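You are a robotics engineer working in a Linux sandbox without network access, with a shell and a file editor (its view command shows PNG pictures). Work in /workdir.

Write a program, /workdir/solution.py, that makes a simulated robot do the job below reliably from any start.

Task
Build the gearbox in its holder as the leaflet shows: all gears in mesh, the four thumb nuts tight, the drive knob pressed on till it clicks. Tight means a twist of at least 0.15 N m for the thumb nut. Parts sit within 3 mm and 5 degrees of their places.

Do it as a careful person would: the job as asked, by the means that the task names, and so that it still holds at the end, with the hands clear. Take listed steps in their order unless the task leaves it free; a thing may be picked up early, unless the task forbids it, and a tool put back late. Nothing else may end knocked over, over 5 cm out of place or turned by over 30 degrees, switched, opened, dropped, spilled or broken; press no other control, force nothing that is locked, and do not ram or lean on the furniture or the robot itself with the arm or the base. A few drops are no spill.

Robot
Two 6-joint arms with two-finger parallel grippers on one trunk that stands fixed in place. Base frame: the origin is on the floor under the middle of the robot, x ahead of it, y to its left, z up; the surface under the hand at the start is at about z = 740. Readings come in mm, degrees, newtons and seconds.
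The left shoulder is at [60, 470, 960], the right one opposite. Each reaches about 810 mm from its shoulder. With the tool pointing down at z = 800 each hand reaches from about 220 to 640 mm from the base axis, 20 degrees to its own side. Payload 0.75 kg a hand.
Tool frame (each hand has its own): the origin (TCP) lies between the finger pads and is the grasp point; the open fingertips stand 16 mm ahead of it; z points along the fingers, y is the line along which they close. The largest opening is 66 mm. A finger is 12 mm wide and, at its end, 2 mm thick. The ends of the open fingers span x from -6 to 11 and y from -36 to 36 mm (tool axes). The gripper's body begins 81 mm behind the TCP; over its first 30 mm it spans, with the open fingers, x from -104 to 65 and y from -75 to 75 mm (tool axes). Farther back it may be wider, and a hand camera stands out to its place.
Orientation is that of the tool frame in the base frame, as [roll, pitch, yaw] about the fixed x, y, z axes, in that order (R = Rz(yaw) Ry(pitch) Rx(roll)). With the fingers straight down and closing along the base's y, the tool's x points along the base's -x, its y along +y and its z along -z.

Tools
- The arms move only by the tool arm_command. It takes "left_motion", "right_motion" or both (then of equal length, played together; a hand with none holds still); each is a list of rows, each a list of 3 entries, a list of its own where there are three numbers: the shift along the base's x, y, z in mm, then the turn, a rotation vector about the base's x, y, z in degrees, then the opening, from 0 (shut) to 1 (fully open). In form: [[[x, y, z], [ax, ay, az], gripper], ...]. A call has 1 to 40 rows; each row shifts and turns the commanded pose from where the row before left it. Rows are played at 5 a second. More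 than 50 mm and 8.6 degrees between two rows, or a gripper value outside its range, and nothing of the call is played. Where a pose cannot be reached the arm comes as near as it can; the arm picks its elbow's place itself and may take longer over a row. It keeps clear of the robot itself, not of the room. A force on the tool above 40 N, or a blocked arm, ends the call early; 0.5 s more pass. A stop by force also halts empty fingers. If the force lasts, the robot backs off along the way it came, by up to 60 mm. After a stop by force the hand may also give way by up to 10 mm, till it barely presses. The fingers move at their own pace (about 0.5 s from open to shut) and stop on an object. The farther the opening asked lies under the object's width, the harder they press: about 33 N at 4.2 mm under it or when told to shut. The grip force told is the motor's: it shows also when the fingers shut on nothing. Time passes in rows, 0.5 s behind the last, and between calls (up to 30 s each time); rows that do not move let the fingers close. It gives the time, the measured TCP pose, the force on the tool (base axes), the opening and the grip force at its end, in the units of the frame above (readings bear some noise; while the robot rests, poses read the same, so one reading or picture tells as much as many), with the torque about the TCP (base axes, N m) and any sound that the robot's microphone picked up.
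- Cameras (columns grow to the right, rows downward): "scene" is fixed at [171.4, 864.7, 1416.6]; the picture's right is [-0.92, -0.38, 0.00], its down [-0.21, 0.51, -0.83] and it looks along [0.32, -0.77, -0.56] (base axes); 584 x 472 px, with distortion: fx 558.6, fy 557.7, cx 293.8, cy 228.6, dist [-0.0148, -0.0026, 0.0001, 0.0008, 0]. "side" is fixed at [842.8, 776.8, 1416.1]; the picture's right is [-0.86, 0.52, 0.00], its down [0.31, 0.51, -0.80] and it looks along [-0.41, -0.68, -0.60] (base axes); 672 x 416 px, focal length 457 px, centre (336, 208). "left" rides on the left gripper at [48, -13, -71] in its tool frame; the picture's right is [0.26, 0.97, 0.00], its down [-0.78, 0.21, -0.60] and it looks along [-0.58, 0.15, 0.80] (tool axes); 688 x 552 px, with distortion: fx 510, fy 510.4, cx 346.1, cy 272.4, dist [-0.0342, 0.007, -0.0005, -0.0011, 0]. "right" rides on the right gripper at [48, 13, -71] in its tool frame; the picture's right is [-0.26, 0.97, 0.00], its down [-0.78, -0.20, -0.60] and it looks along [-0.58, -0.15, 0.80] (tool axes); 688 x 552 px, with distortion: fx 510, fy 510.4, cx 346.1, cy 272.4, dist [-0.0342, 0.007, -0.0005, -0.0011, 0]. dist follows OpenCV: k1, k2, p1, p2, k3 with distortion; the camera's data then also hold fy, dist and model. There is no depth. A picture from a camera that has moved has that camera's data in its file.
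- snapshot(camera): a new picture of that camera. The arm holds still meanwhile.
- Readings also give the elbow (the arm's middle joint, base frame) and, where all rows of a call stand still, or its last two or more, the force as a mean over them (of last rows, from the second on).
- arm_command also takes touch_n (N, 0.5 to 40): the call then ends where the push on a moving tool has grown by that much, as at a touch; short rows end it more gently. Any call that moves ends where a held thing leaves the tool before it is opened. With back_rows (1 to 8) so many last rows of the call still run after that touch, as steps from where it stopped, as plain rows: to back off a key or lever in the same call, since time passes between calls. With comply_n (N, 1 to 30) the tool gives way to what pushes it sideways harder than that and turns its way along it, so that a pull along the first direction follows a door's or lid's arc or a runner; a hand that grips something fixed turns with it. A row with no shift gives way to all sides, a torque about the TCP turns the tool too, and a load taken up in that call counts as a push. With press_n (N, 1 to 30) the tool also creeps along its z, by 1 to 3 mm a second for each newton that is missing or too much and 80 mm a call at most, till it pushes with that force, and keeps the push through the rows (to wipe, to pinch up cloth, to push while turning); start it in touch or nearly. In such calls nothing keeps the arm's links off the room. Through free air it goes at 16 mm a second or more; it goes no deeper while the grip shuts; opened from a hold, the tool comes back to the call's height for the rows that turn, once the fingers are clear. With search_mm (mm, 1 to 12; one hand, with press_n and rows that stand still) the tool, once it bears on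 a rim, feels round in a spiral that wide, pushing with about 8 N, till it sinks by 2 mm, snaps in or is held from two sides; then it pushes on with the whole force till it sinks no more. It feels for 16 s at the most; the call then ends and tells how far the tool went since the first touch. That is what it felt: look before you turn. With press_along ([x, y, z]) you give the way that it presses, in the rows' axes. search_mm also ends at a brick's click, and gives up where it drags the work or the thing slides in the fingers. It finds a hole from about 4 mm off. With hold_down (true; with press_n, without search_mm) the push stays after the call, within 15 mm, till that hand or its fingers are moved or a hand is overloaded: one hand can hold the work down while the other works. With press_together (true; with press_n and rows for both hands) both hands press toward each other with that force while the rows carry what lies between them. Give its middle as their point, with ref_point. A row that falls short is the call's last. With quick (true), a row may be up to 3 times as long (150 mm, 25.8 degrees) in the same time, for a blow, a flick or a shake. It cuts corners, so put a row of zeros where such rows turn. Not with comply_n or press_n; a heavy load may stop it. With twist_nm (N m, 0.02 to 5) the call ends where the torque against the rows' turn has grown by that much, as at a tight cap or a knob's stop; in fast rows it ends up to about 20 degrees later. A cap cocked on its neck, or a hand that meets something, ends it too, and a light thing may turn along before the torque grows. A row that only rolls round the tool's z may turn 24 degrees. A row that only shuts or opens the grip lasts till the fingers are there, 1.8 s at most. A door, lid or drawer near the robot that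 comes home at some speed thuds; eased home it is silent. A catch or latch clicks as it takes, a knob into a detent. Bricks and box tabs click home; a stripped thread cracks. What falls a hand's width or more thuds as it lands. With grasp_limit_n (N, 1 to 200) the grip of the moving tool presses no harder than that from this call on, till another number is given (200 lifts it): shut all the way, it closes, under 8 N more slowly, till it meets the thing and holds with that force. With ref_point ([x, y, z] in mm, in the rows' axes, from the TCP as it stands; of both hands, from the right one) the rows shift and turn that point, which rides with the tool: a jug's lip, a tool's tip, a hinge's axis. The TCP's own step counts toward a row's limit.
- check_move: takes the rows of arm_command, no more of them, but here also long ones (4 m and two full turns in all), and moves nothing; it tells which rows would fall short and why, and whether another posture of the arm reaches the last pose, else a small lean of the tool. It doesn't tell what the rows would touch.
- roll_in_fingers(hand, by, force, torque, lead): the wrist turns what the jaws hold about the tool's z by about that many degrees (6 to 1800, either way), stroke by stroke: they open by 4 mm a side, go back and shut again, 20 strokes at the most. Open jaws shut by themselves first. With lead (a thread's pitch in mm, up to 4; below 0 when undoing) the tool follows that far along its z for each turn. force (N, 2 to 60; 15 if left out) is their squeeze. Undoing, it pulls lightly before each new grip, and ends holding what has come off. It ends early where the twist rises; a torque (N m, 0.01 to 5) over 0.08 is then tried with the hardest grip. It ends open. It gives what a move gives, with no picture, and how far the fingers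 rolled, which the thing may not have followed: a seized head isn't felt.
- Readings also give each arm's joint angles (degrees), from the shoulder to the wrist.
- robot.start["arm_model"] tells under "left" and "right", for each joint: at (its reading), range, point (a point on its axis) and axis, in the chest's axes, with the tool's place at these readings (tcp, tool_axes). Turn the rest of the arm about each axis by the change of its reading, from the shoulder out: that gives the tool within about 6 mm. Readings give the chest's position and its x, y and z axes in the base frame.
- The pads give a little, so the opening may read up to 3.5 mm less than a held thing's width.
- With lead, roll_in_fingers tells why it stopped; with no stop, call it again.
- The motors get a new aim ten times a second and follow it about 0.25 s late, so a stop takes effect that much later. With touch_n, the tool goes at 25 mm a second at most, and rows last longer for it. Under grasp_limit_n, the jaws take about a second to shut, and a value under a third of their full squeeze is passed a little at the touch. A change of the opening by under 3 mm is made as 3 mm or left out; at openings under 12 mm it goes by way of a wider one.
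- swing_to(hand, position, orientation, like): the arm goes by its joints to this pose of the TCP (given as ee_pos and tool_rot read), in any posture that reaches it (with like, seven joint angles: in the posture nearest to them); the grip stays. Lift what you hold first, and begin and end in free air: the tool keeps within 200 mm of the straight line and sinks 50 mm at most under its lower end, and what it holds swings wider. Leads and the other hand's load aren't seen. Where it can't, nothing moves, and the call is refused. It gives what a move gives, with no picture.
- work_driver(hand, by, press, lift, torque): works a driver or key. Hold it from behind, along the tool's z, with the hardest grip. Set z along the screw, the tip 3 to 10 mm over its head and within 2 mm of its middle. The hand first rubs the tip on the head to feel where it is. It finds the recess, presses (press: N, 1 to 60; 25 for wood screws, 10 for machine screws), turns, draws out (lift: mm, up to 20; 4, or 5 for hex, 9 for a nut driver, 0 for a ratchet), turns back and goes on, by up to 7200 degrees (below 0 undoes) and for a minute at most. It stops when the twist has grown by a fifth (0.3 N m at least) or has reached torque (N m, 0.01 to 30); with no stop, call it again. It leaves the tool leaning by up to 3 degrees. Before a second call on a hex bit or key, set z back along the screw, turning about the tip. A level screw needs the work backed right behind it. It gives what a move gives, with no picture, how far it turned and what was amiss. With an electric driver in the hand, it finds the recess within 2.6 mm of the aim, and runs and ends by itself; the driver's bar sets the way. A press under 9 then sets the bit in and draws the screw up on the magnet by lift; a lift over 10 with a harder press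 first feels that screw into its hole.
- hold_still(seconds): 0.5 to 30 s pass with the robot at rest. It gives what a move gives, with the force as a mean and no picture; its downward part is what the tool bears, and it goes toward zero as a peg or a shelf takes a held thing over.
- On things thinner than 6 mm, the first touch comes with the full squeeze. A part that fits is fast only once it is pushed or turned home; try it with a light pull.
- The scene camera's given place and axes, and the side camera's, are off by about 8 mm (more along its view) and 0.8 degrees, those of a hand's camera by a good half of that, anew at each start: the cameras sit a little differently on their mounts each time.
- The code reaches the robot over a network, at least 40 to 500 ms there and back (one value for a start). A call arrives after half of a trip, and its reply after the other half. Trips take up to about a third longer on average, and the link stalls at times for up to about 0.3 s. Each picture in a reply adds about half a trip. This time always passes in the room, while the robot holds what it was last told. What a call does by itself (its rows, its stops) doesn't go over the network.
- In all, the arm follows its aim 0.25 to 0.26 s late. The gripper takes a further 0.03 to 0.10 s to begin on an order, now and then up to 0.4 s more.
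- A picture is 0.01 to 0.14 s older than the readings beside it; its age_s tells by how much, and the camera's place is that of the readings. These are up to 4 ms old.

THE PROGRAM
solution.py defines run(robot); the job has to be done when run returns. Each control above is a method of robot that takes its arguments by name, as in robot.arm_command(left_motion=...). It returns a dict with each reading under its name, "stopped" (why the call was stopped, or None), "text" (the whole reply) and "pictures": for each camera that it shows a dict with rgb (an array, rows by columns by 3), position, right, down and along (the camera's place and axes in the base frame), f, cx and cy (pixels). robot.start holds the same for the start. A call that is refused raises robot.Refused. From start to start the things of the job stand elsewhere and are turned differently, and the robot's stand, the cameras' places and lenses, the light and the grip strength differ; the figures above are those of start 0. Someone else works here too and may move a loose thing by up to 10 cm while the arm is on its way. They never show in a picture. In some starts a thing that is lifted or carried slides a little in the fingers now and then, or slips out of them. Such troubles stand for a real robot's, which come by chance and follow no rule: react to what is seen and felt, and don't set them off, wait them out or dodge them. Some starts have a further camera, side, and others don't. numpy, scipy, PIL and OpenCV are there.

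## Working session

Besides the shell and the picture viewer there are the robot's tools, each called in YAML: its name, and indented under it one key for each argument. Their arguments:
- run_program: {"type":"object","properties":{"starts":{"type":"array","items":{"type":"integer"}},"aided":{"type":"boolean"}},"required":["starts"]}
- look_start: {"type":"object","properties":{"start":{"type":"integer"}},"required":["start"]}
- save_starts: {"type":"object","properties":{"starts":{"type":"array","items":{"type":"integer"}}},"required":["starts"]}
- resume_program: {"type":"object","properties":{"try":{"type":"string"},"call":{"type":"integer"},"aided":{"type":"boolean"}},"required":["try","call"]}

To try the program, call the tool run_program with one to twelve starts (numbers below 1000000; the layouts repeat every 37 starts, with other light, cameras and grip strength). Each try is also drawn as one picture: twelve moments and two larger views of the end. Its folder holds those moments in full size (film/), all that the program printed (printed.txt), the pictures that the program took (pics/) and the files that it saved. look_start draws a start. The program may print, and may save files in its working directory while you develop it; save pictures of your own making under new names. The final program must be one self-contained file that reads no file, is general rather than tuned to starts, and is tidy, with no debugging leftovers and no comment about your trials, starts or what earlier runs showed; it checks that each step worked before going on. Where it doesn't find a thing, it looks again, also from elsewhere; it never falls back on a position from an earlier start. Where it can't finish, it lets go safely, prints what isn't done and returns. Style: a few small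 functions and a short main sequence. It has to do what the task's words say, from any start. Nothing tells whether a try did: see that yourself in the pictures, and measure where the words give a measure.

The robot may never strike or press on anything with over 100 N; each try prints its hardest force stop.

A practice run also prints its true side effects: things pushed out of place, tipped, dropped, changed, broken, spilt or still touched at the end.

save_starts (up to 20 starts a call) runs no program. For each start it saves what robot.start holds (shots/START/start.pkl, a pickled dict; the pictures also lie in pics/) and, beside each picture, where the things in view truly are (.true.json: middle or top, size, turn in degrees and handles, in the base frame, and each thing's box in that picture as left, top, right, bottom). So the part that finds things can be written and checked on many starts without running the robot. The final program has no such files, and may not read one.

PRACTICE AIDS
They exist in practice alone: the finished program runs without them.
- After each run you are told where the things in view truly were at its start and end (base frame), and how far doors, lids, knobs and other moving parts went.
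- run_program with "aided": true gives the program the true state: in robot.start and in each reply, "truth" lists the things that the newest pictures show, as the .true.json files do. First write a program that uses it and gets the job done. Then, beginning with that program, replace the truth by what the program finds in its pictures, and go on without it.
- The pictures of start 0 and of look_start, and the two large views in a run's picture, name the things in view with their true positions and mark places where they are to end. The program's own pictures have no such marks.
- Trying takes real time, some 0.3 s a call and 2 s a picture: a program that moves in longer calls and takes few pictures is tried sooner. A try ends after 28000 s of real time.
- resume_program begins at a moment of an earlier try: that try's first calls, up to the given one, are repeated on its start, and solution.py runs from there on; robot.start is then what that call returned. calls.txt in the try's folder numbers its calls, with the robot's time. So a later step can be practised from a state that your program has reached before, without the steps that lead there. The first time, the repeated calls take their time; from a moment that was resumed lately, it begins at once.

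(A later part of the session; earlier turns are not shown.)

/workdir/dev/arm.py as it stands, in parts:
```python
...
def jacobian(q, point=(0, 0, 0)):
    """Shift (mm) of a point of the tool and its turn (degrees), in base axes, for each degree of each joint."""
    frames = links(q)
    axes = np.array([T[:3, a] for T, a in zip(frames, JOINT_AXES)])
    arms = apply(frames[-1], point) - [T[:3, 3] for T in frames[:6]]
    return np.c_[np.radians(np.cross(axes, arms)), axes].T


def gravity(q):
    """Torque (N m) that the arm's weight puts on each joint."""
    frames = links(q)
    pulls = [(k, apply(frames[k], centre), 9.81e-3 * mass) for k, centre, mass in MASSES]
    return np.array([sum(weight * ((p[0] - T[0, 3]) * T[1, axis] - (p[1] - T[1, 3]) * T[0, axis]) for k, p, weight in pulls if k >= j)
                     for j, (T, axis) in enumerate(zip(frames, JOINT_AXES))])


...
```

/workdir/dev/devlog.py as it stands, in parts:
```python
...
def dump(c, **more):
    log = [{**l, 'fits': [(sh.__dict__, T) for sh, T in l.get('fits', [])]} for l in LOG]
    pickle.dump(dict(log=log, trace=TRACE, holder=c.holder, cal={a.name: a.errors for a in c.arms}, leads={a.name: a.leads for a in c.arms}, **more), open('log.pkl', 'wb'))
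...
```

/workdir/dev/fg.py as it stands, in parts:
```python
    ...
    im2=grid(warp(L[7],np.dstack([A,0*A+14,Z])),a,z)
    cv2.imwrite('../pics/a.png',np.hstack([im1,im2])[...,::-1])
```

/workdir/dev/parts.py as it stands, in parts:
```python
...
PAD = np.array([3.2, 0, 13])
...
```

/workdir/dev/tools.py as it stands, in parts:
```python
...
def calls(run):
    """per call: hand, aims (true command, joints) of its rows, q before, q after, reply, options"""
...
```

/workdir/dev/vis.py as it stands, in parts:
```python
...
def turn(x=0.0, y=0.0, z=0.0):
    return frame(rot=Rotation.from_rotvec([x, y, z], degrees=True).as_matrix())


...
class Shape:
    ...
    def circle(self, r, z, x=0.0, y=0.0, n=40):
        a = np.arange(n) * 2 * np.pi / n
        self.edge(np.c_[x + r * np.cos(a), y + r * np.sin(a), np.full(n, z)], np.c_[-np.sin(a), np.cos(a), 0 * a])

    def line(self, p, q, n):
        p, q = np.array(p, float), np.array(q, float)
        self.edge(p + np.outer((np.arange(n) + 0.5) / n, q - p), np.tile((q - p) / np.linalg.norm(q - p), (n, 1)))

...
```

View /workdir/pics/a.png

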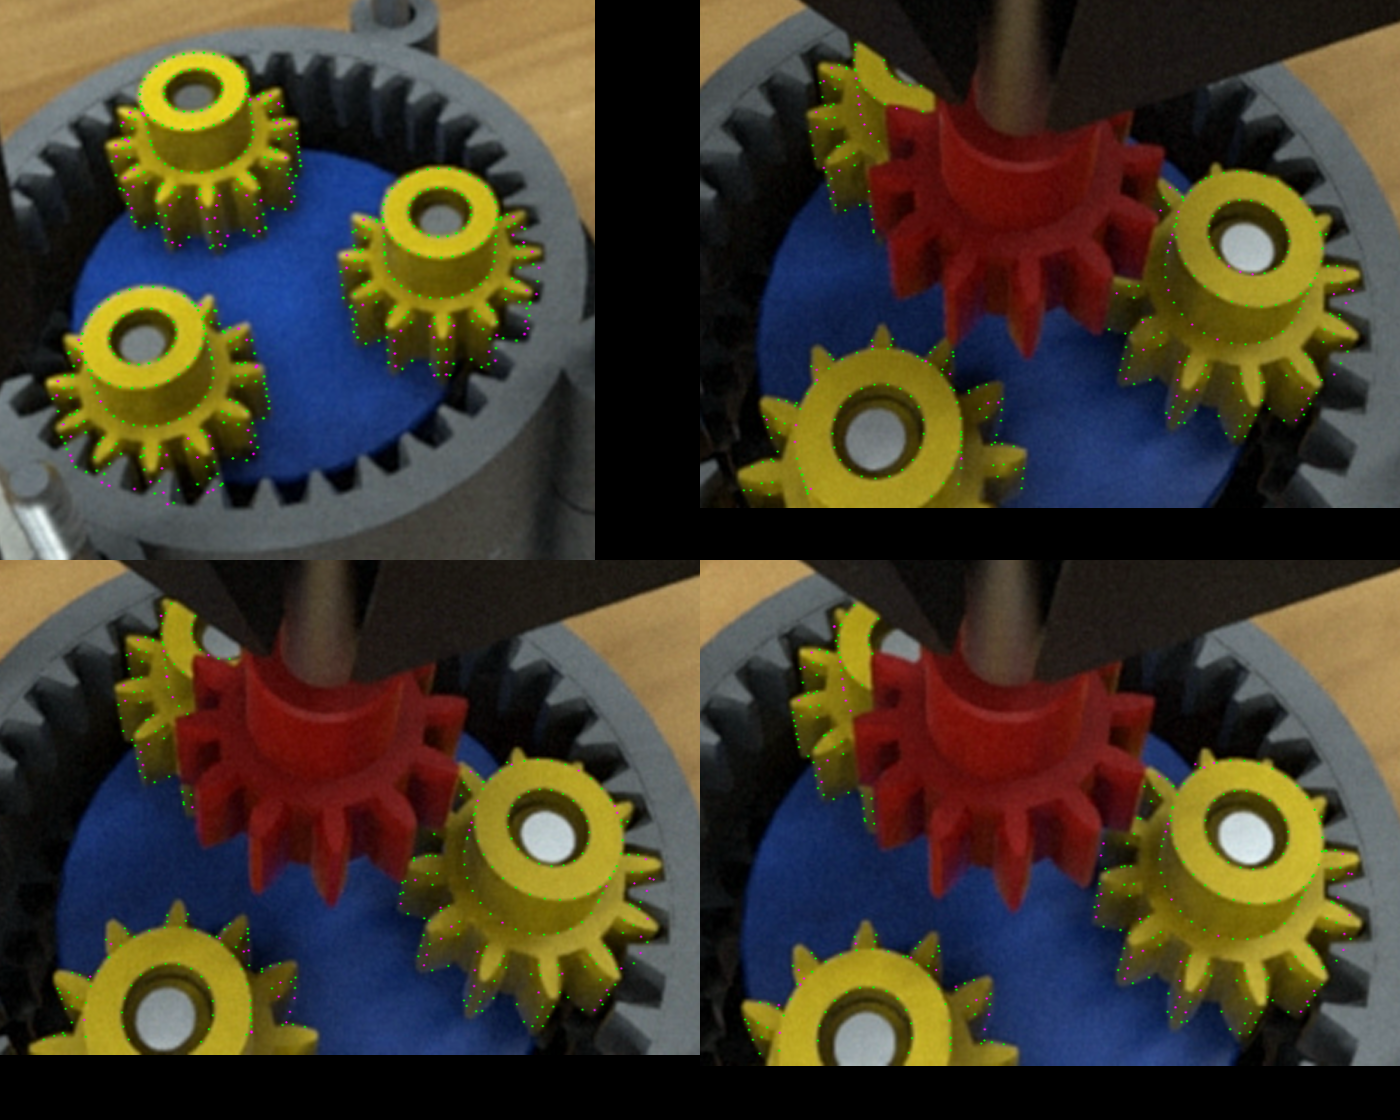

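```bash
cd /workdir/dev; cat > j4.py <<'E'
from tools import *
from job import *
X=[];Y=[];rows=[]
for s in (2,3,5,6,14,27):
    C=calls(f'021_start{s}')
    for k,c in enumerate(C):
        if c['kind']!='arm_command' or c['r']['stopped']: continue
        h=c['hand']; J=jacobian(c['q']); F=np.array(c['r'][h+'_contact_force']); M=np.array(c['r'][h+'_moment'])
        tau=np.degrees(J[:3].T@F)/1000+J[3:].T@M
        if np.abs(c['aims'][-1]-c['q']).max()<4: X.append(c['aims'][-1]-c['q']); Y.append(np.c_[tau,gravity(c['q'])])
        d=c['aims'][-1]-c['aims'][0]
        if F[2]>3.5 and np.abs(c['q']-c['q0']).max()<1.5 and len(c['aims'])<12 and c['r'][h+'_width']<23 and np.abs(d[[0,2,4]]).max()<.03 and c['aims'][-1][1]-c['q'][1]>.2:
            dp=turn(z=-c['q'][0])[:3,:3]@(jacobian(c['q'],PAD)[:3]@(c['q']-c['q0']))
            if dp[2]>-.7: rows.append(np.r_[len(c['aims'])>6,c['q']-c['q0'],dp,(turn(z=-c['q'][0])[:3,:3]@F)])
X=np.array(X);Y=np.array(Y)
for j in range(6):
    A=np.c_[X[:,j],Y[:,j,1],np.ones(len(X))]; w=np.linalg.lstsq(A,Y[:,j,0],rcond=None)[0]
    print(j,'tau = %.2f*lead + %.2f*grav + %.2f'%tuple(w),'res %.3f'%np.std(A@w-Y[:,j,0]),'std tau %.2f'%Y[:,j,0].std())
R=np.array(rows)
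for sh in (0,1):
    print('shake' if sh else 'plain',(R[:,0]==sh).sum()); print(' mean',R[R[:,0]==sh,1:].mean(0)); print(' std ',R[R[:,0]==sh,1:].std(0))
print(R[:14])
E
python3 j4.py
```

```text
0 tau = -1.81*lead + 0.00*grav + 0.03 res 0.493 std tau 0.54
1 tau = -0.75*lead + -0.09*grav + -0.24 res 1.342 std tau 1.54
2 tau = -2.58*lead + -0.24*grav + 0.04 res 1.523 std tau 1.92
3 tau = -0.06*lead + 0.03*grav + 0.00 res 0.142 std tau 0.14
4 tau = 0.69*lead + 0.80*grav + 0.12 res 1.239 std tau 1.27
5 tau = -0.04*lead + 0.00*grav + -0.00 res 0.036 std tau 0.04
plain 2
 mean [-0.    0.06 -0.06  0.01 -0.09 -0.01  0.52 -0.02 -0.21 -8.83 -0.02  5.6 ]
 std  [0.   0.01 0.02 0.01 0.05 0.01 0.08 0.04 0.01 1.01 0.17 0.5 ]
shake 0
 mean [nan nan nan nan nan nan nan nan nan nan nan nan]
 std  [nan nan nan nan nan nan nan nan nan nan nan nan]
[[ 0.   -0.01  0.07 -0.08 -0.   -0.04 -0.    0.44 -0.06 -0.21 -7.82 -0.2   5.1 ]
 [ 0.   -0.    0.05 -0.04  0.02 -0.14 -0.01  0.6   0.02 -0.2  -9.83  0.15  6.1 ]]/workdir/dev/j4.py:21: RuntimeWarning: Mean of empty slice.
  print('shake' if sh else 'plain',(R[:,0]==sh).sum()); print(' mean',R[R[:,0]==sh,1:].mean(0)); print(' std ',R[R[:,0]==sh,1:].std(0))
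numpy/_core/_methods.py:136: RuntimeWarning: invalid value encountered in divide
  ret = um.true_divide(
numpy/_core/_methods.py:222: RuntimeWarning: Degrees of freedom <= 0 for slice
  ret = _var(a, axis=axis, dtype=dtype, out=out, ddof=ddof,
numpy/_core/_methods.py:180: RuntimeWarning: invalid value encountered in divide
  arrmean = um.true_divide(arrmean, div, out=arrmean,
numpy/_core/_methods.py:211: RuntimeWarning: invalid value encountered in divide
  ret = um.true_divide(
```

```bash
cd /workdir/dev; cat > j5.py <<'E'
from tools import *
from job import *
import sys
C=calls(sys.argv[1])
for c in C:
    if int(sys.argv[2])<=c['n']<=int(sys.argv[3]):
        h=c['hand']; J=jacobian(c['q']); F=np.array(c['r'][h+'_contact_force']); M=np.array(c['r'][h+'_moment'])
        tau=np.degrees(J[:3].T@F)/1000+J[3:].T@M; R=turn(z=-c['q'][0])[:3,:3]
        print(c['n'],len(c['aims']),'dq',c['q']-c['q0'],'lead',c['aims'][-1]-c['q'],'tau',tau.round(1),'dp',(R@jacobian(c['q'],PAD)[:3]@(c['q']-c['q0'])).round(1),'F',(R@F).round(0))
print(c['q'], C[-1]['q'])
E
python3 j5.py 021_start2 440 470 | sed 's/  */ /g'
```

```text
440 11 dq [-19.35 -6.64 19.7 -0.44 -13.45 3.72] lead [-0.17 -0.23 -0.42 0.12 0.24 -0.24] tau [-0.4 -0.8 -1. -0.1 -0.3 0. ] dp [ -50.6 -177.9 -38.9] F [ 2. -1. 1.]
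442 4 dq [-0. 0.89 -0.43 0.28 -0.64 -1.45] lead [-0.02 -0.48 -0.49 0.01 -0.67 -0.51] tau [-0.2 0.9 3.1 0. 2.1 0. ] dp [ 3.1 0.9 -5.6] F [-10. -0. 0.]
443 3 dq [-0.09 0.03 -0.09 -0.02 -0.32 -0.63] lead [-0.06 -1.57 -0.33 -0. 0.2 0.16] tau [-0.3 0.7 0.2 -0.1 -0.2 -0. ] dp [ 1.6 -0.9 0.4] F [ 1. -1. -2.]
444 3 dq [-0.02 -0.06 0.02 -0.02 0.44 0.18] lead [ 0.04 -1.49 -0.41 -0. -0.11 -0.05] tau [ 0. -0.2 -1. -0.1 -0.5 -0. ] dp [-1.6 -0.3 0.2] F [ 4. -0. 0.]
445 3 dq [ 0.2 0.06 -0.08 0.02 -0.34 -0.05] lead [-0.01 -1.61 -0.31 -0.03 0.15 0.01] tau [ 0.3 1.1 0.5 0.1 -0.1 -0. ] dp [1.6 1.9 0.1] F [ 0. 1. -2.]
446 3 dq [-0.13 -0.05 0.01 -0.04 0.53 -0.11] lead [-0.13 -1.5 -0.4 0.01 -0.24 0.08] tau [-0.1 1.1 1.4 -0. 0.7 -0. ] dp [-2. -1.4 0.1] F [-3. -0. -2.]
447 3 dq [ 0.01 0.01 -0.05 0.14 -0.2 0.22] lead [ 0.01 -1.56 -0.33 -0.15 -0.16 -0.07] tau [0.1 0.2 0. 0. 0. 0. ] dp [1. 0.6 0.3] F [ 1. 0. -0.]
448 4 dq [ 0.01 0.81 0.02 0.01 -0.1 0. ] lead [ 0.01 -0.38 -0.4 -0.03 0.06 -0.06] tau [-0.2 0.2 1.4 -0. 0.9 -0. ] dp [-1.3 0.1 -7.5] F [-6. -0. 0.]
449 3 dq [-0. 0.18 -0.24 0. 0.11 -0. ] lead [ 0.02 -0.08 -0.14 -0.02 -0.14 -0.05] tau [ 0.5 -1. 1.5 0.2 1.4 -0. ] dp [ 0.6 -0. -0.4] F [-9. 1. 3.]
450 9 dq [ 0.02 0.08 -0.1 -0.1 -0.05 -0.01] lead [-0.01 -0.06 -0.3 0.09 0.02 -0.05] tau [-0.3 -2.5 -0.8 -0.2 0.4 -0. ] dp [ 0.6 -0.1 -0.2] F [-3. -0. 5.]
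451 5 dq [ 0. -1.01 -0.89 -0.05 1.87 0.07] lead [ 0.04 -2.71 -0.66 -0.01 -0.01 -0.1 ] tau [-0.1 2.8 2. -0. 0.3 -0. ] dp [-0.3 -0.3 13.2] F [-2. -0. -5.]
453 4 dq [ 0.23 0.01 1.35 -0.54 -2.06 3.12] lead [ 0.27 -1.46 -0.03 -0.41 -0.19 0.36] tau [-0.4 -0.9 -2.1 -0.1 -1.1 0. ] dp [ 0.2 0.8 -6.3] F [ 7. -1. 1.]
454 4 dq [ 0.01 0.68 0.02 -0.03 0.08 0.02] lead [ 0.01 -0.29 -0.44 0. -0.1 -0.06] tau [-0.4 -0.2 1.7 -0.1 1.3 -0. ] dp [-1.7 0. -6.4] F [-7. -1. 2.]
455 3 dq [ 0.07 0.08 -0.07 -0.12 -0.04 0.16] lead [-0.05 0.1 -0.33 0.09 0.01 -0.21] tau [-0.6 -1.8 0.8 -0.2 1.1 0. ] dp [ 0.4 0.3 -0.3] F [-8. -1. 4.]
456 9 dq [-0.03 0.22 -0.35 -0.12 0.09 -0.03] lead [ 0.05 -0.08 -0.05 0.08 -0.13 -0.01] tau [-0.5 -3.8 -2.1 -0.2 -0.1 0.1] dp [ 1.2 -0.6 -0.2] F [-1. -1. 7.]
457 5 dq [ 0.04 -1.03 -0.98 0.26 1.97 -0.04] lead [-0.02 -2.46 -0.99 -0.26 0.34 -0.04] tau [ 0.3 1.9 0.7 0.1 -0.3 -0. ] dp [-0.2 1.1 13.8] F [ 1. 1. -4.]
459 4 dq [-0.38 0.48 1.01 0.86 -1.49 -7.53] lead [-0.14 -0.46 0.15 0.05 -0.52 -0.27] tau [ 0.3 -0.9 -0.5 0.1 0. 0. ] dp [-1.1 -1. -9.2] F [-0. 1. 2.]
460 3 dq [-0.03 0.47 0.01 0.05 0.06 0.02] lead [ 0.05 -0.2 -0.4 -0.08 -0.1 -0.07] tau [ 0.5 -0. 2.5 0.2 1.8 -0. ] dp [-1.2 -0.1 -4.4] F [-10. 1. 2.]
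461 3 dq [-0.01 0.07 -0.08 -0. -0.04 -0. ] lead [ 0.02 0.22 -0.33 -0.02 0. -0.05] tau [-0.1 -2.2 0.5 -0. 1.1 -0. ] dp [ 0.4 -0.1 -0.2] F [-8. -0. 5.]
462 9 dq [ 0.04 0.19 -0.3 -0.14 -0.1 0.16] lead [-0.02 -0.05 -0.09 0.1 0.05 -0.19] tau [ 0.1 -5.3 -3.6 -0.1 -0.7 -0.1] dp [ 1.7 -0. -0.1] F [ 2. -0. 10.]
463 5 dq [ 0.02 -0.74 -1. -0.02 1.79 0.03] lead [-0.02 -2.72 -0.91 0.04 0.43 -0.11] tau [-0.1 2.8 1.6 0. 0.1 0. ] dp [ 0.1 -0.1 11.4] F [-0. -0. -5.]
465 5 dq [ 0.66 -0.02 1.09 -2.08 -1.3 14. ] lead [ 0.22 -1.36 -0.03 -0.2 -0.25 0.08] tau [0.1 0.5 0.4 0.1 0. 0. ] dp [-0.7 0.3 -4.6] F [-1. 0. -1.]
466 4 dq [-0.02 0.68 -0.06 -0.03 0.14 0. ] lead [ 0.05 -0.18 -0.37 -0.02 -0.15 -0.03] tau [-0.3 -0.5 1.1 -0.1 1.1 0. ] dp [-1.5 -0.3 -6. ] F [-6. -0. 2.]
467 3 dq [-0. 0.2 -0.27 0.01 0.14 -0.01] lead [ 0.03 0.12 -0.15 -0.05 -0.16 -0.03] tau [-0.2 -2.4 0.8 -0.1 1.4 0. ] dp [ 0.6 -0. -0.4] F [-9. -0. 6.]
468 9 dq [ 0. 0.18 -0.29 -0.09 0.12 -0.08] lead [ 0.02 -0.05 -0.11 0.05 -0.15 0.05] tau [ 0.1 -2.6 -0.3 0. 1. -0. ] dp [ 0.8 -0.3 -0.2] F [-4. 0. 6.]
469 5 dq [-0.02 -0.96 -1.04 0.31 1.74 -0.24] lead [ 0.01 -2.67 -0.66 -0.11 0.24 -0.08] tau [ 0.3 1.9 0.4 0.2 -0.6 0. ] dp [ 0.8 0.6 13.6] F [ 3. 1. -4.]
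[-39.73 17.5 89.22 -2.48 72.41 -1.29] [-39.73 17.5 89.22 -2.48 72.41 -1.29]
```

```bash
cd /workdir/dev; cat > j6.py <<'E'
from tools import *
from job import *
X=[];Y=[];W=[]
for s in (2,3,5,6,14,27):
    C=calls(f'021_start{s}')
    for k,c in enumerate(C):
        if c['kind']!='arm_command' or c['r']['stopped']: continue
        h=c['hand']; J=jacobian(c['q']); F=np.array(c['r'][h+'_contact_force']); M=np.array(c['r'][h+'_moment'])
        tau=np.degrees(J[:3].T@F)/1000+J[3:].T@M
        if np.abs(c['aims'][-1]-c['q']).max()<6: X.append(c['aims'][-1]-c['q']); Y.append(tau); W.append([s,c['n'],c['r'][h+'_width']])
X=np.array(X);Y=np.array(Y);W=np.array(W)
pickle.dump((X,Y,W),open('j6.pkl','wb'))
im=np.full((800,1350,3),255,np.uint8)
for j in range(6):
    x0,y0=225+450*(j%3),200+400*(j//3); sx=[300,70,130,200,150,90][j]; sy=[50,20,25,150,45,500][j]
    cv2.line(im,(x0-220,y0),(x0+220,y0),(180,)*3); cv2.line(im,(x0,y0-195),(x0,y0+195),(180,)*3)
    for v in (-1,-.5,.5,1): cv2.line(im,(int(x0+v*sx),y0-5),(int(x0+v*sx),y0+5),(0,0,0))
    cv2.putText(im,f'j{j} x:{220/sx:.2f}deg y:{195/sy:.2f}Nm',(x0-215,y0-180),0,.5,(0,0,0))
    for x,y,w in zip(X[:,j],Y[:,j],W[:,2]):
        if abs(x*sx)<220 and abs(y*sy)<195: cv2.circle(im,(int(x0+x*sx),int(y0-y*sy)),1,(0,0,255) if 19<w<23 else (255,0,0) if w<19 else (0,160,0),-1)
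cv2.imwrite('../pics/a.png',im)
E
python3 j6.py
```

```text
(no output)
```

View /workdir/pics/a.png

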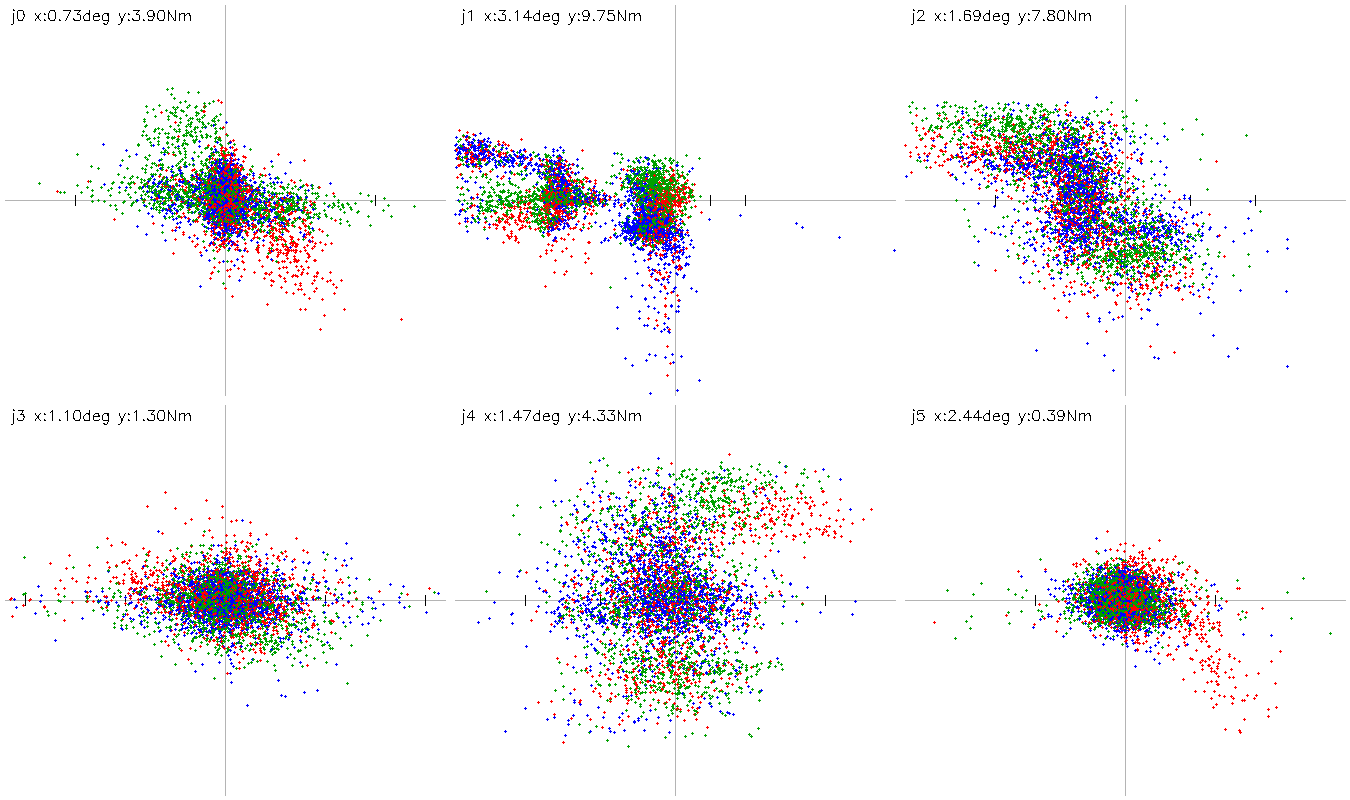

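```bash
cd /workdir/dev; wc -l *.py build.sh; cat build.sh; cat arm.py
```

```text
   281 arm.py
    34 c1.py
   288 cell.py
    29 col.py
    59 devlog.py
    29 exp10.py
    33 exp11.py
    25 exp12.py
     8 exp13.py
     5 exp14.py
    62 exp15.py
    66 exp16.py
    29 exp4.py
    20 exp5.py
    30 exp6.py
    22 exp7.py
    24 exp8.py
    20 exp9.py
    14 f1.py
    14 f10.py
    18 f11.py
    10 f12.py
    20 f13.py
    10 f14.py
     5 f2.py
     7 f3.py
     9 f4.py
    12 f5.py
     9 f6.py
     8 f7.py
    12 f8.py
    17 f9.py
    28 fg.py
    34 fg2.py
    23 g1.py
    17 g2.py
    25 h1.py
    39 h2.py
    10 h3.py
    24 h4.py
    15 h5.py
    13 h6.py
    13 h7.py
     8 i1.py
    14 i2.py
    24 i3.py
     7 j1.py
    18 j2.py
    42 j3.py
    22 j4.py
    10 j5.py
    21 j6.py
   301 job.py
     5 k1.py
    35 k2.py
    19 k3.py
    23 k4.py
    25 k5.py
    23 kin.py
   196 last.py
    74 m1.py
    21 m2.py
    45 mock.py
    18 p1.py
    14 p2.py
   222 parts.py
    88 plan.py
    14 s1.py
     7 t1.py
     8 t2.py
    88 tools.py
     4 v1.py
     3 v2.py
     9 v3.py
     8 v4.py
    15 v5.py
     5 v6.py
    10 v7.py
    11 v8.py
   266 vis.py
     2 build.sh
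  3195 total
#!/bin/bash
cd /workdir/dev; cat vis.py arm.py parts.py cell.py plan.py job.py last.py devlog.py "$@" | grep -v -E '^from (vis|arm|parts|cell|job|plan|tools|devlog) import' > ../solution.py; python3 -m py_compile ../solution.py
from vis import *

JOINT_AXES = (2, 1, 1, 0, 1, 0)
JOINT_LIMITS = np.array([[-170, -100, 5, -100, 10, -165], [170, 68, 172, 100, 120, 165]])
MASSES = ((1, (12, 0, 205), 0.79), (2, (105, 0, 0), 0.32), (3, (51, 0, 0), 0.41), (4, (47, 0, 0), 0.12), (5, (0, 0, 0), 0.7))
# Degrees by which each joint's aim has to lead it: always, per N m of load, in moving, and per N m in moving.
LEADS = np.array([[0, 0, 0.17, 0], [0, -0.19, 0.5, 0.085], [0, -0.13, 0.22, 0.055],
                  [0, -0.8, 0.1, 0.2], [0, -0.75, 0.1, 0.2], [0, 0, 0.14, 0]])
LEAD_SPREAD = np.array([[0.03, 0, 0.06, 0], [0.15, 0.03, 0.15, 0.025], [0.1, 0.03, 0.1, 0.02],
                        [0.05, 0.4, 0.05, 0.1], [0.05, 0.25, 0.05, 0.1], [0.03, 0, 0.05, 0]])
LEAST_STEP = np.array([0.05, 0.1, 0.15, 0.2, 0.12, 0.2])
BREAKAWAY = np.array([0.25, 0.3, 0.5, 0.7, 0.7, 0.7])
SHAKE = np.array([0.6, 0, 0, 1.1, 1.1, 1.0])


class Setback(Exception):
    """Something went amiss that another try may mend."""


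def links(q):
    """Frames of the six joints and of the tool, from the shoulder."""
    frames, T = [], np.eye(4)
    for axis, angle, (x, z) in zip(JOINT_AXES, np.radians(q - (0, 0, 90, 0, 0, 0)),
                                   ((0, 0), (0, 0), (59.55, 300), (200, 0), (100, 0), (105, 0))):
        step, i, j = shift(x, 0, z), (axis + 1) % 3, (axis + 2) % 3
        step[i, i] = step[j, j] = np.cos(angle)
        step[j, i], step[i, j] = np.sin(angle), -np.sin(angle)
        T = T @ step
        frames.append(T)
    return frames + [T @ np.array([[0, 0, 1, 95.0], [0, 1, 0, 0], [-1, 0, 0, 0], [0, 0, 0, 1]])]


def jacobian(q, point=(0, 0, 0)):
    """Shift (mm) of a point of the tool and its turn (degrees), in base axes, for each degree of each joint."""
    frames = links(q)
    axes = np.array([T[:3, a] for T, a in zip(frames, JOINT_AXES)])
    arms = apply(frames[-1], point) - [T[:3, 3] for T in frames[:6]]
    return np.c_[np.radians(np.cross(axes, arms)), axes].T


def gravity(q):
    """Torque (N m) that the arm's weight puts on each joint."""
    frames = links(q)
    pulls = [(k, apply(frames[k], centre), 9.81e-3 * mass) for k, centre, mass in MASSES]
    return np.array([sum(weight * ((p[0] - T[0, 3]) * T[1, axis] - (p[1] - T[1, 3]) * T[0, axis]) for k, p, weight in pulls if k >= j)
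                     for j, (T, axis) in enumerate(zip(frames, JOINT_AXES))])


def solve_joints(T):
    """Joint angles for a tool pose given from the shoulder, and how far the wrist is stretched (mm)."""
    wrist = T[:3, 3] - 200 * T[:3, 2]
    upper, far = np.hypot(59.55, 300), np.linalg.norm(wrist)
    at_shoulder = np.arccos(np.clip((upper ** 2 + far ** 2 - 300 ** 2) / (2 * upper * far), -1, 1))
    at_elbow = np.arccos(np.clip((far ** 2 - upper ** 2 - 300 ** 2) / (2 * upper * 300), -1, 1))
    kink = np.arctan2(59.55, 300)
    waist, shoulder = np.arctan2(wrist[1], wrist[0]), np.arccos(wrist[2] / far) - at_shoulder - kink
    c, s = np.cos(waist), np.sin(waist)
    cp, sp = np.sin(shoulder + at_elbow + kink), -np.cos(shoulder + at_elbow + kink)
    R = np.array([[c * cp, s * cp, -sp], [-s, c, 0], [c * sp, s * sp, cp]]) @ T[:3, :3]
    return np.degrees([waist, shoulder, at_elbow + kink, np.arctan2(R[1, 2], -R[2, 2]),
                       np.arccos(np.clip(R[0, 2], -1, 1)), np.arctan2(R[0, 1], -R[0, 0])]), far


def gap(A, B):
    """Shift and turn, in base axes, that take pose A to pose B."""
    return np.r_[B[:3, 3] - A[:3, 3], twist(frame(rot=B[:3, :3] @ A[:3, :3].T))[3:]]


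def leaning(heading, lean):
    """Tool orientation with the fingers down, tipped by lean toward the heading; they close level."""
    return turn(z=heading) @ turn(y=180 - lean)


def heading_of(T):
    return yaw_of(T @ turn(y=-180))


def told_pose(position, orientation):
    return frame(position, Rotation.from_euler('xyz', orientation, degrees=True).as_matrix())


def camera_pose(data):
    U, _, V = np.linalg.svd(np.array([data['right'], data['down'], data['along']]).T)
    return frame(data['position'], U @ V)


class Arm:
    """One arm. Poses are true ones: the arm's build errors, its sag and its friction are made up for here."""

    def __init__(self, robot, name):
        self.robot, self.name = robot, name
        start = robot.start
        self.shoulder = np.add(start['chest position'], start['arm_model'][name]['point'][1])
        self.signs = np.array([-1, 1, 1, -1, 1, -1]) if name == 'left' else np.ones(6)
        self.given_mount = untwist(np.array([48.1, -12.8, -70.8, -31.14, -23.97, 72.44]) if name == 'left' else
                                   np.array([48.1, 12.8, -70.8, -25.67, -33.36, 100.79]))
        self.leads, self.doubts = LEADS.copy(), np.array([np.diag(spread ** 2) for spread in LEAD_SPREAD])
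        self.set_errors(np.zeros(17))
        self.opening, self.anchored, self.heard = 66.0, False, []
        self.read(start)
        self.command = self.motor_pose(self.at_ease())

    def set_errors(self, errors):
        """Errors of the six joint zeros, of the camera's mount (six) and of the arm's foot (five)."""
        self.errors, self.zeros = errors, errors[:6]
        self.mount = self.given_mount @ untwist(errors[6:12])
        self.foot = shift(*self.shoulder) @ untwist(np.r_[errors[12:], 0])

    def motor_pose(self, q):
        return shift(*self.shoulder) @ links(q)[-1]

    def pose_at(self, q):
        return self.foot @ links(q + self.zeros)[-1]

    @property
    def pose(self):
        return self.pose_at(self.q)

    def joints_for(self, T):
        return solve_joints(inv(self.foot) @ T)[0] - self.zeros

    def stretch(self, T):
        """How far the wrist is from the shoulder for this pose; endless where a joint cannot do it."""
        q, far = solve_joints(inv(self.foot) @ T)
        q = q - self.zeros
        return far if (q > JOINT_LIMITS[0]).all() and (q < JOINT_LIMITS[1]).all() else np.inf

    def bearing(self, point):
        return np.degrees(np.arctan2(point[1] - self.shoulder[1], point[0] - self.shoulder[0]))

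    def swing(self, T):
        """How far the tool's heading is turned from the way in which the arm points."""
        return wrap(heading_of(T) - self.bearing(T[:3, 3]))

    def match_joints(self, q, T, weight):
        """Joint angles near these that give the pose, which is the finer reading."""
        J, W = jacobian(q), np.square([1, 1, 1, weight, weight, weight])
        return q + np.linalg.solve(J.T @ (J * W[:, None]) + np.eye(6), J.T @ (W * gap(self.motor_pose(q), T)))

    def read(self, reply):
        told = told_pose(reply[self.name + '_ee_pos'], reply[self.name + '_tool_rot'])
        self.angles = reply[self.name + '_joint angles']
        self.q = self.match_joints(np.array(self.angles)[[0, 1, 3, 4, 5, 6]] * self.signs, told, 1)
        self.width, self.push = reply[self.name + '_width'], reply[self.name + '_contact_force'][2]
        self.moment = np.array(reply[self.name + '_moment'])
        self.heard += [reply['heard']] if reply.get('heard') else []
        self.reply = reply

    def look(self):
        data = self.robot.snapshot(camera=self.name)['pictures'][self.name]
        told = frame(self.motor_pose(self.q)[:3, 3], (camera_pose(data) @ inv(self.given_mount))[:3, :3])
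        self.q = self.match_joints(self.q, told, 10)
        return data

    def terms(self, q, way, push=0):
        load = gravity(q) + (push * np.degrees(jacobian(q)[2]) / 1000 if push else 0)
        return np.c_[np.ones(6), load, way, way * np.abs(load)]

    def aim_for(self, q, way, push=0):
        """Aims that bring the joints to q, each moving its way (0: at rest), while the tool bears down with push."""
        return q + (self.leads * self.terms(q, way, push)).sum(1)

    def at_ease(self):
        return self.aim_for(self.q, np.zeros(6))

    def learn(self, way):
        """Take note of the leads at which the joints that went these ways have come to rest."""
        for j, x in enumerate(self.terms(self.q, way)):
            if way[j]:
                P = self.doubts[j] + np.diag((0.15 * LEAD_SPREAD[j]) ** 2)
                gain = P @ x / (x @ P @ x + 0.18 ** 2)
                self.leads[j] += gain * np.clip(self.aim[j] - self.q[j] - x @ self.leads[j], -0.6, 0.6)
                self.doubts[j] = P - np.outer(gain, x @ P)

    def anchor(self):
        """Swing to where the tool is anyway, so that rows start from a known command."""
        if not self.anchored:
            T = self.motor_pose(self.at_ease())
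            position, orientation = T[:3, 3].round(1), Rotation.from_matrix(T[:3, :3]).as_euler('xyz', degrees=True).round(1)
            try:
                self.read(self.robot.swing_to(hand=self.name, position=position.tolist(), orientation=orientation.tolist(), like=self.angles))
                self.command, self.anchored = told_pose(position, orientation), not self.reply['stopped']
            except self.robot.Refused:
                pass

    def rows_to(self, T, longest):
        """Rows that take the command to this pose; they are rounded as the robot rounds them."""
        step, rows = gap(self.command, T), []
        for left in range(int(max(np.linalg.norm(step[:3]) / 49, np.linalg.norm(step[3:]) / 8.5) / longest) + 1, 0, -1):
            step = gap(self.command, T) / left
            move, spin = step[:3].round(1), step[3:].round(2)
            self.command = frame(self.command[:3, 3] + move, (turn(*spin) @ self.command)[:3, :3])
            rows.append([move.tolist(), spin.tolist(), min(self.opening / 66, 1.0)])
        return rows

    def play(self, aims, opening=None, after=0, **options):
        """Send joint aims as rows of the arm's command; the opening changes after so many of them."""
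        rows = []
        for k, aim in enumerate(aims):
            if opening is not None and k == after:
                self.opening = float(opening)
            rows += self.rows_to(self.motor_pose(aim), 3 if options.get('quick') else 1)
        self.aim = aims[-1]
        for k in range(0, len(rows), 40):
            self.read(self.robot.arm_command(**{self.name + '_motion': rows[k:k + 40]}, **options))
            if self.reply['stopped']:
                self.command, self.anchored = self.motor_pose(self.q), False
                raise Setback(f'the {self.name} arm {self.reply["stopped"]}')

    def path(self, A, B, speed):
        """Poses from A to B, swinging about the shoulder, a row apart and easing in and out."""
        ends = []
        for T in (A, B):
            bearing = self.bearing(T[:3, 3])
            place = apply(turn(z=-bearing), T[:3, 3] - self.shoulder)
            ends.append(np.r_[bearing, place, self.swing(T), twist(turn(y=-180) @ turn(z=-heading_of(T)) @ T)[3:]])
        whole, step = gap(A, B), ends[1] - ends[0]
        n = int(max(np.linalg.norm(whole[:3]) / speed, np.linalg.norm(whole[3:]) / 6, abs(step[4]) / 7)) + 2
        t = np.arange(1, n + 1) / n
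        return [shift(*self.shoulder) @ turn(z=v[0]) @ shift(*v[1:4]) @ leaning(v[4], 0) @ turn(*v[5:])
                for v in ends[0] + np.outer(t - 0.4 * np.sin(2 * np.pi * t) / (2 * np.pi), step)]

    def aims_along(self, poses, push=0):
        """Aims that lead through these poses, and how far each joint has then gone since it last turned round."""
        aims, last, run = [], self.q, np.zeros(6)
        for goal in map(self.joints_for, poses):
            run, last = np.where((goal - last) * run > 0, run, 0) + goal - last, goal
            aims.append(self.aim_for(goal, np.sign(run) * (np.abs(run) > 0.08), push))
        return aims, run

    def move(self, *poses, speed=35, settle=True, **options):
        """Go through free air, by way of these poses."""
        self.anchor()
        aims, run = self.aims_along([U for A, B in zip((self.pose,) + poses, poses) for U in self.path(A, B, speed)])
        self.play(aims + settle * aims[-1:], **options)
        if settle:
            say('   move', self.aim - self.q - (self.leads * self.terms(self.q, np.sign(run))).sum(1), np.sign(run) * (np.abs(run) > 0.8), twist(inv(poses[-1]) @ self.pose)[:3], 'F %.1f' % self.push)  # dev
            self.learn(np.sign(run) * (np.abs(run) > 0.8))

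    def grip(self, opening, **options):
        """Move the fingers alone, with the joints at ease."""
        self.play(2 * [self.at_ease()], opening, after=1, **options)

    def line_up(self, T, point, lever, within):
        """Nudge the joints till a swing of the shoulder alone would bring the tool's point down to its place at T.

        The lever (mm) is how far from that point a wrong yaw tells."""
        q = self.joints_for(T)
        q[1] += 7 / jacobian(q, point)[2, 1]
        if apply(self.pose, point)[2] - apply(T, point)[2] > 11:
            self.move(self.pose_at(q), speed=5)
        for tries in range(8):
            J = jacobian(self.q + self.zeros, point)
            miss = np.r_[apply(T, point) - apply(self.pose, point), gap(self.pose, T)[3:]]
            left = miss - J[:, 1] * miss[2] / J[2, 1]
            amiss, askew = np.hypot(*left[:2]) + lever * abs(np.radians(left[5])), np.hypot(*left[3:5]) > 0.9 + 0.1 * tries
            say('   line', (turn(z=-self.q[0])[:3, :3] @ left[:3])[:2], left[3:], 'h %.1f' % -miss[2], 'F %.1f' % self.push)  # dev
            rows, joints = (range(6), range(6)) if askew or amiss > 4 else ((0, 1, 2, 5), (0, 1, 4, 5))
            step = np.zeros(6)
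            step[list(joints)] = np.linalg.solve(J[np.ix_(rows, joints)], miss[list(rows)])
            height = step[1] * -J[2, 1]
            step[1] = 0 if 3.5 < height < 12 else (7 - height) / J[2, 1]
            way = np.sign(step) * (np.abs(step) > LEAST_STEP)
            if amiss < within + 0.08 * tries and not askew or not way.any() or tries == 7:
                return
            aim, kick = self.aim_for(self.q + step * np.abs(way), way), way * np.maximum(BREAKAWAY - np.abs(step), 0)
            self.play([aim + kick, aim - 0.4 * kick, aim - 0.4 * kick])

    def sink(self, depth, toward=None, push=0, shake=0):
        """Lower the tool by its shoulder; the other joints rest, or go to the pose given. Gives whether it was free."""
        J = jacobian(self.q + self.zeros)
        step = np.zeros(6) if toward is None else self.joints_for(toward) - self.q
        step[1] += (-depth - J[2] @ step) / J[2, 1]
        way = np.sign(step) * (np.abs(step) > 1.7 * LEAST_STEP)
        way[1] = 1
        n = int(depth / 2.5) + 1
        aims = [self.aim_for(self.q + step * (k + 1) / n, way, push) for k in range(n)]
        self.play(aims + [aims[-1] + SHAKE * shake * k for k in (1, -0.9, 0.75, -0.6, 0.45, -0.3) if shake] + aims[-1:])
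        if self.push < 4.5 and not push and not shake:
            self.learn(np.eye(6)[1])
        return self.push < 6
```

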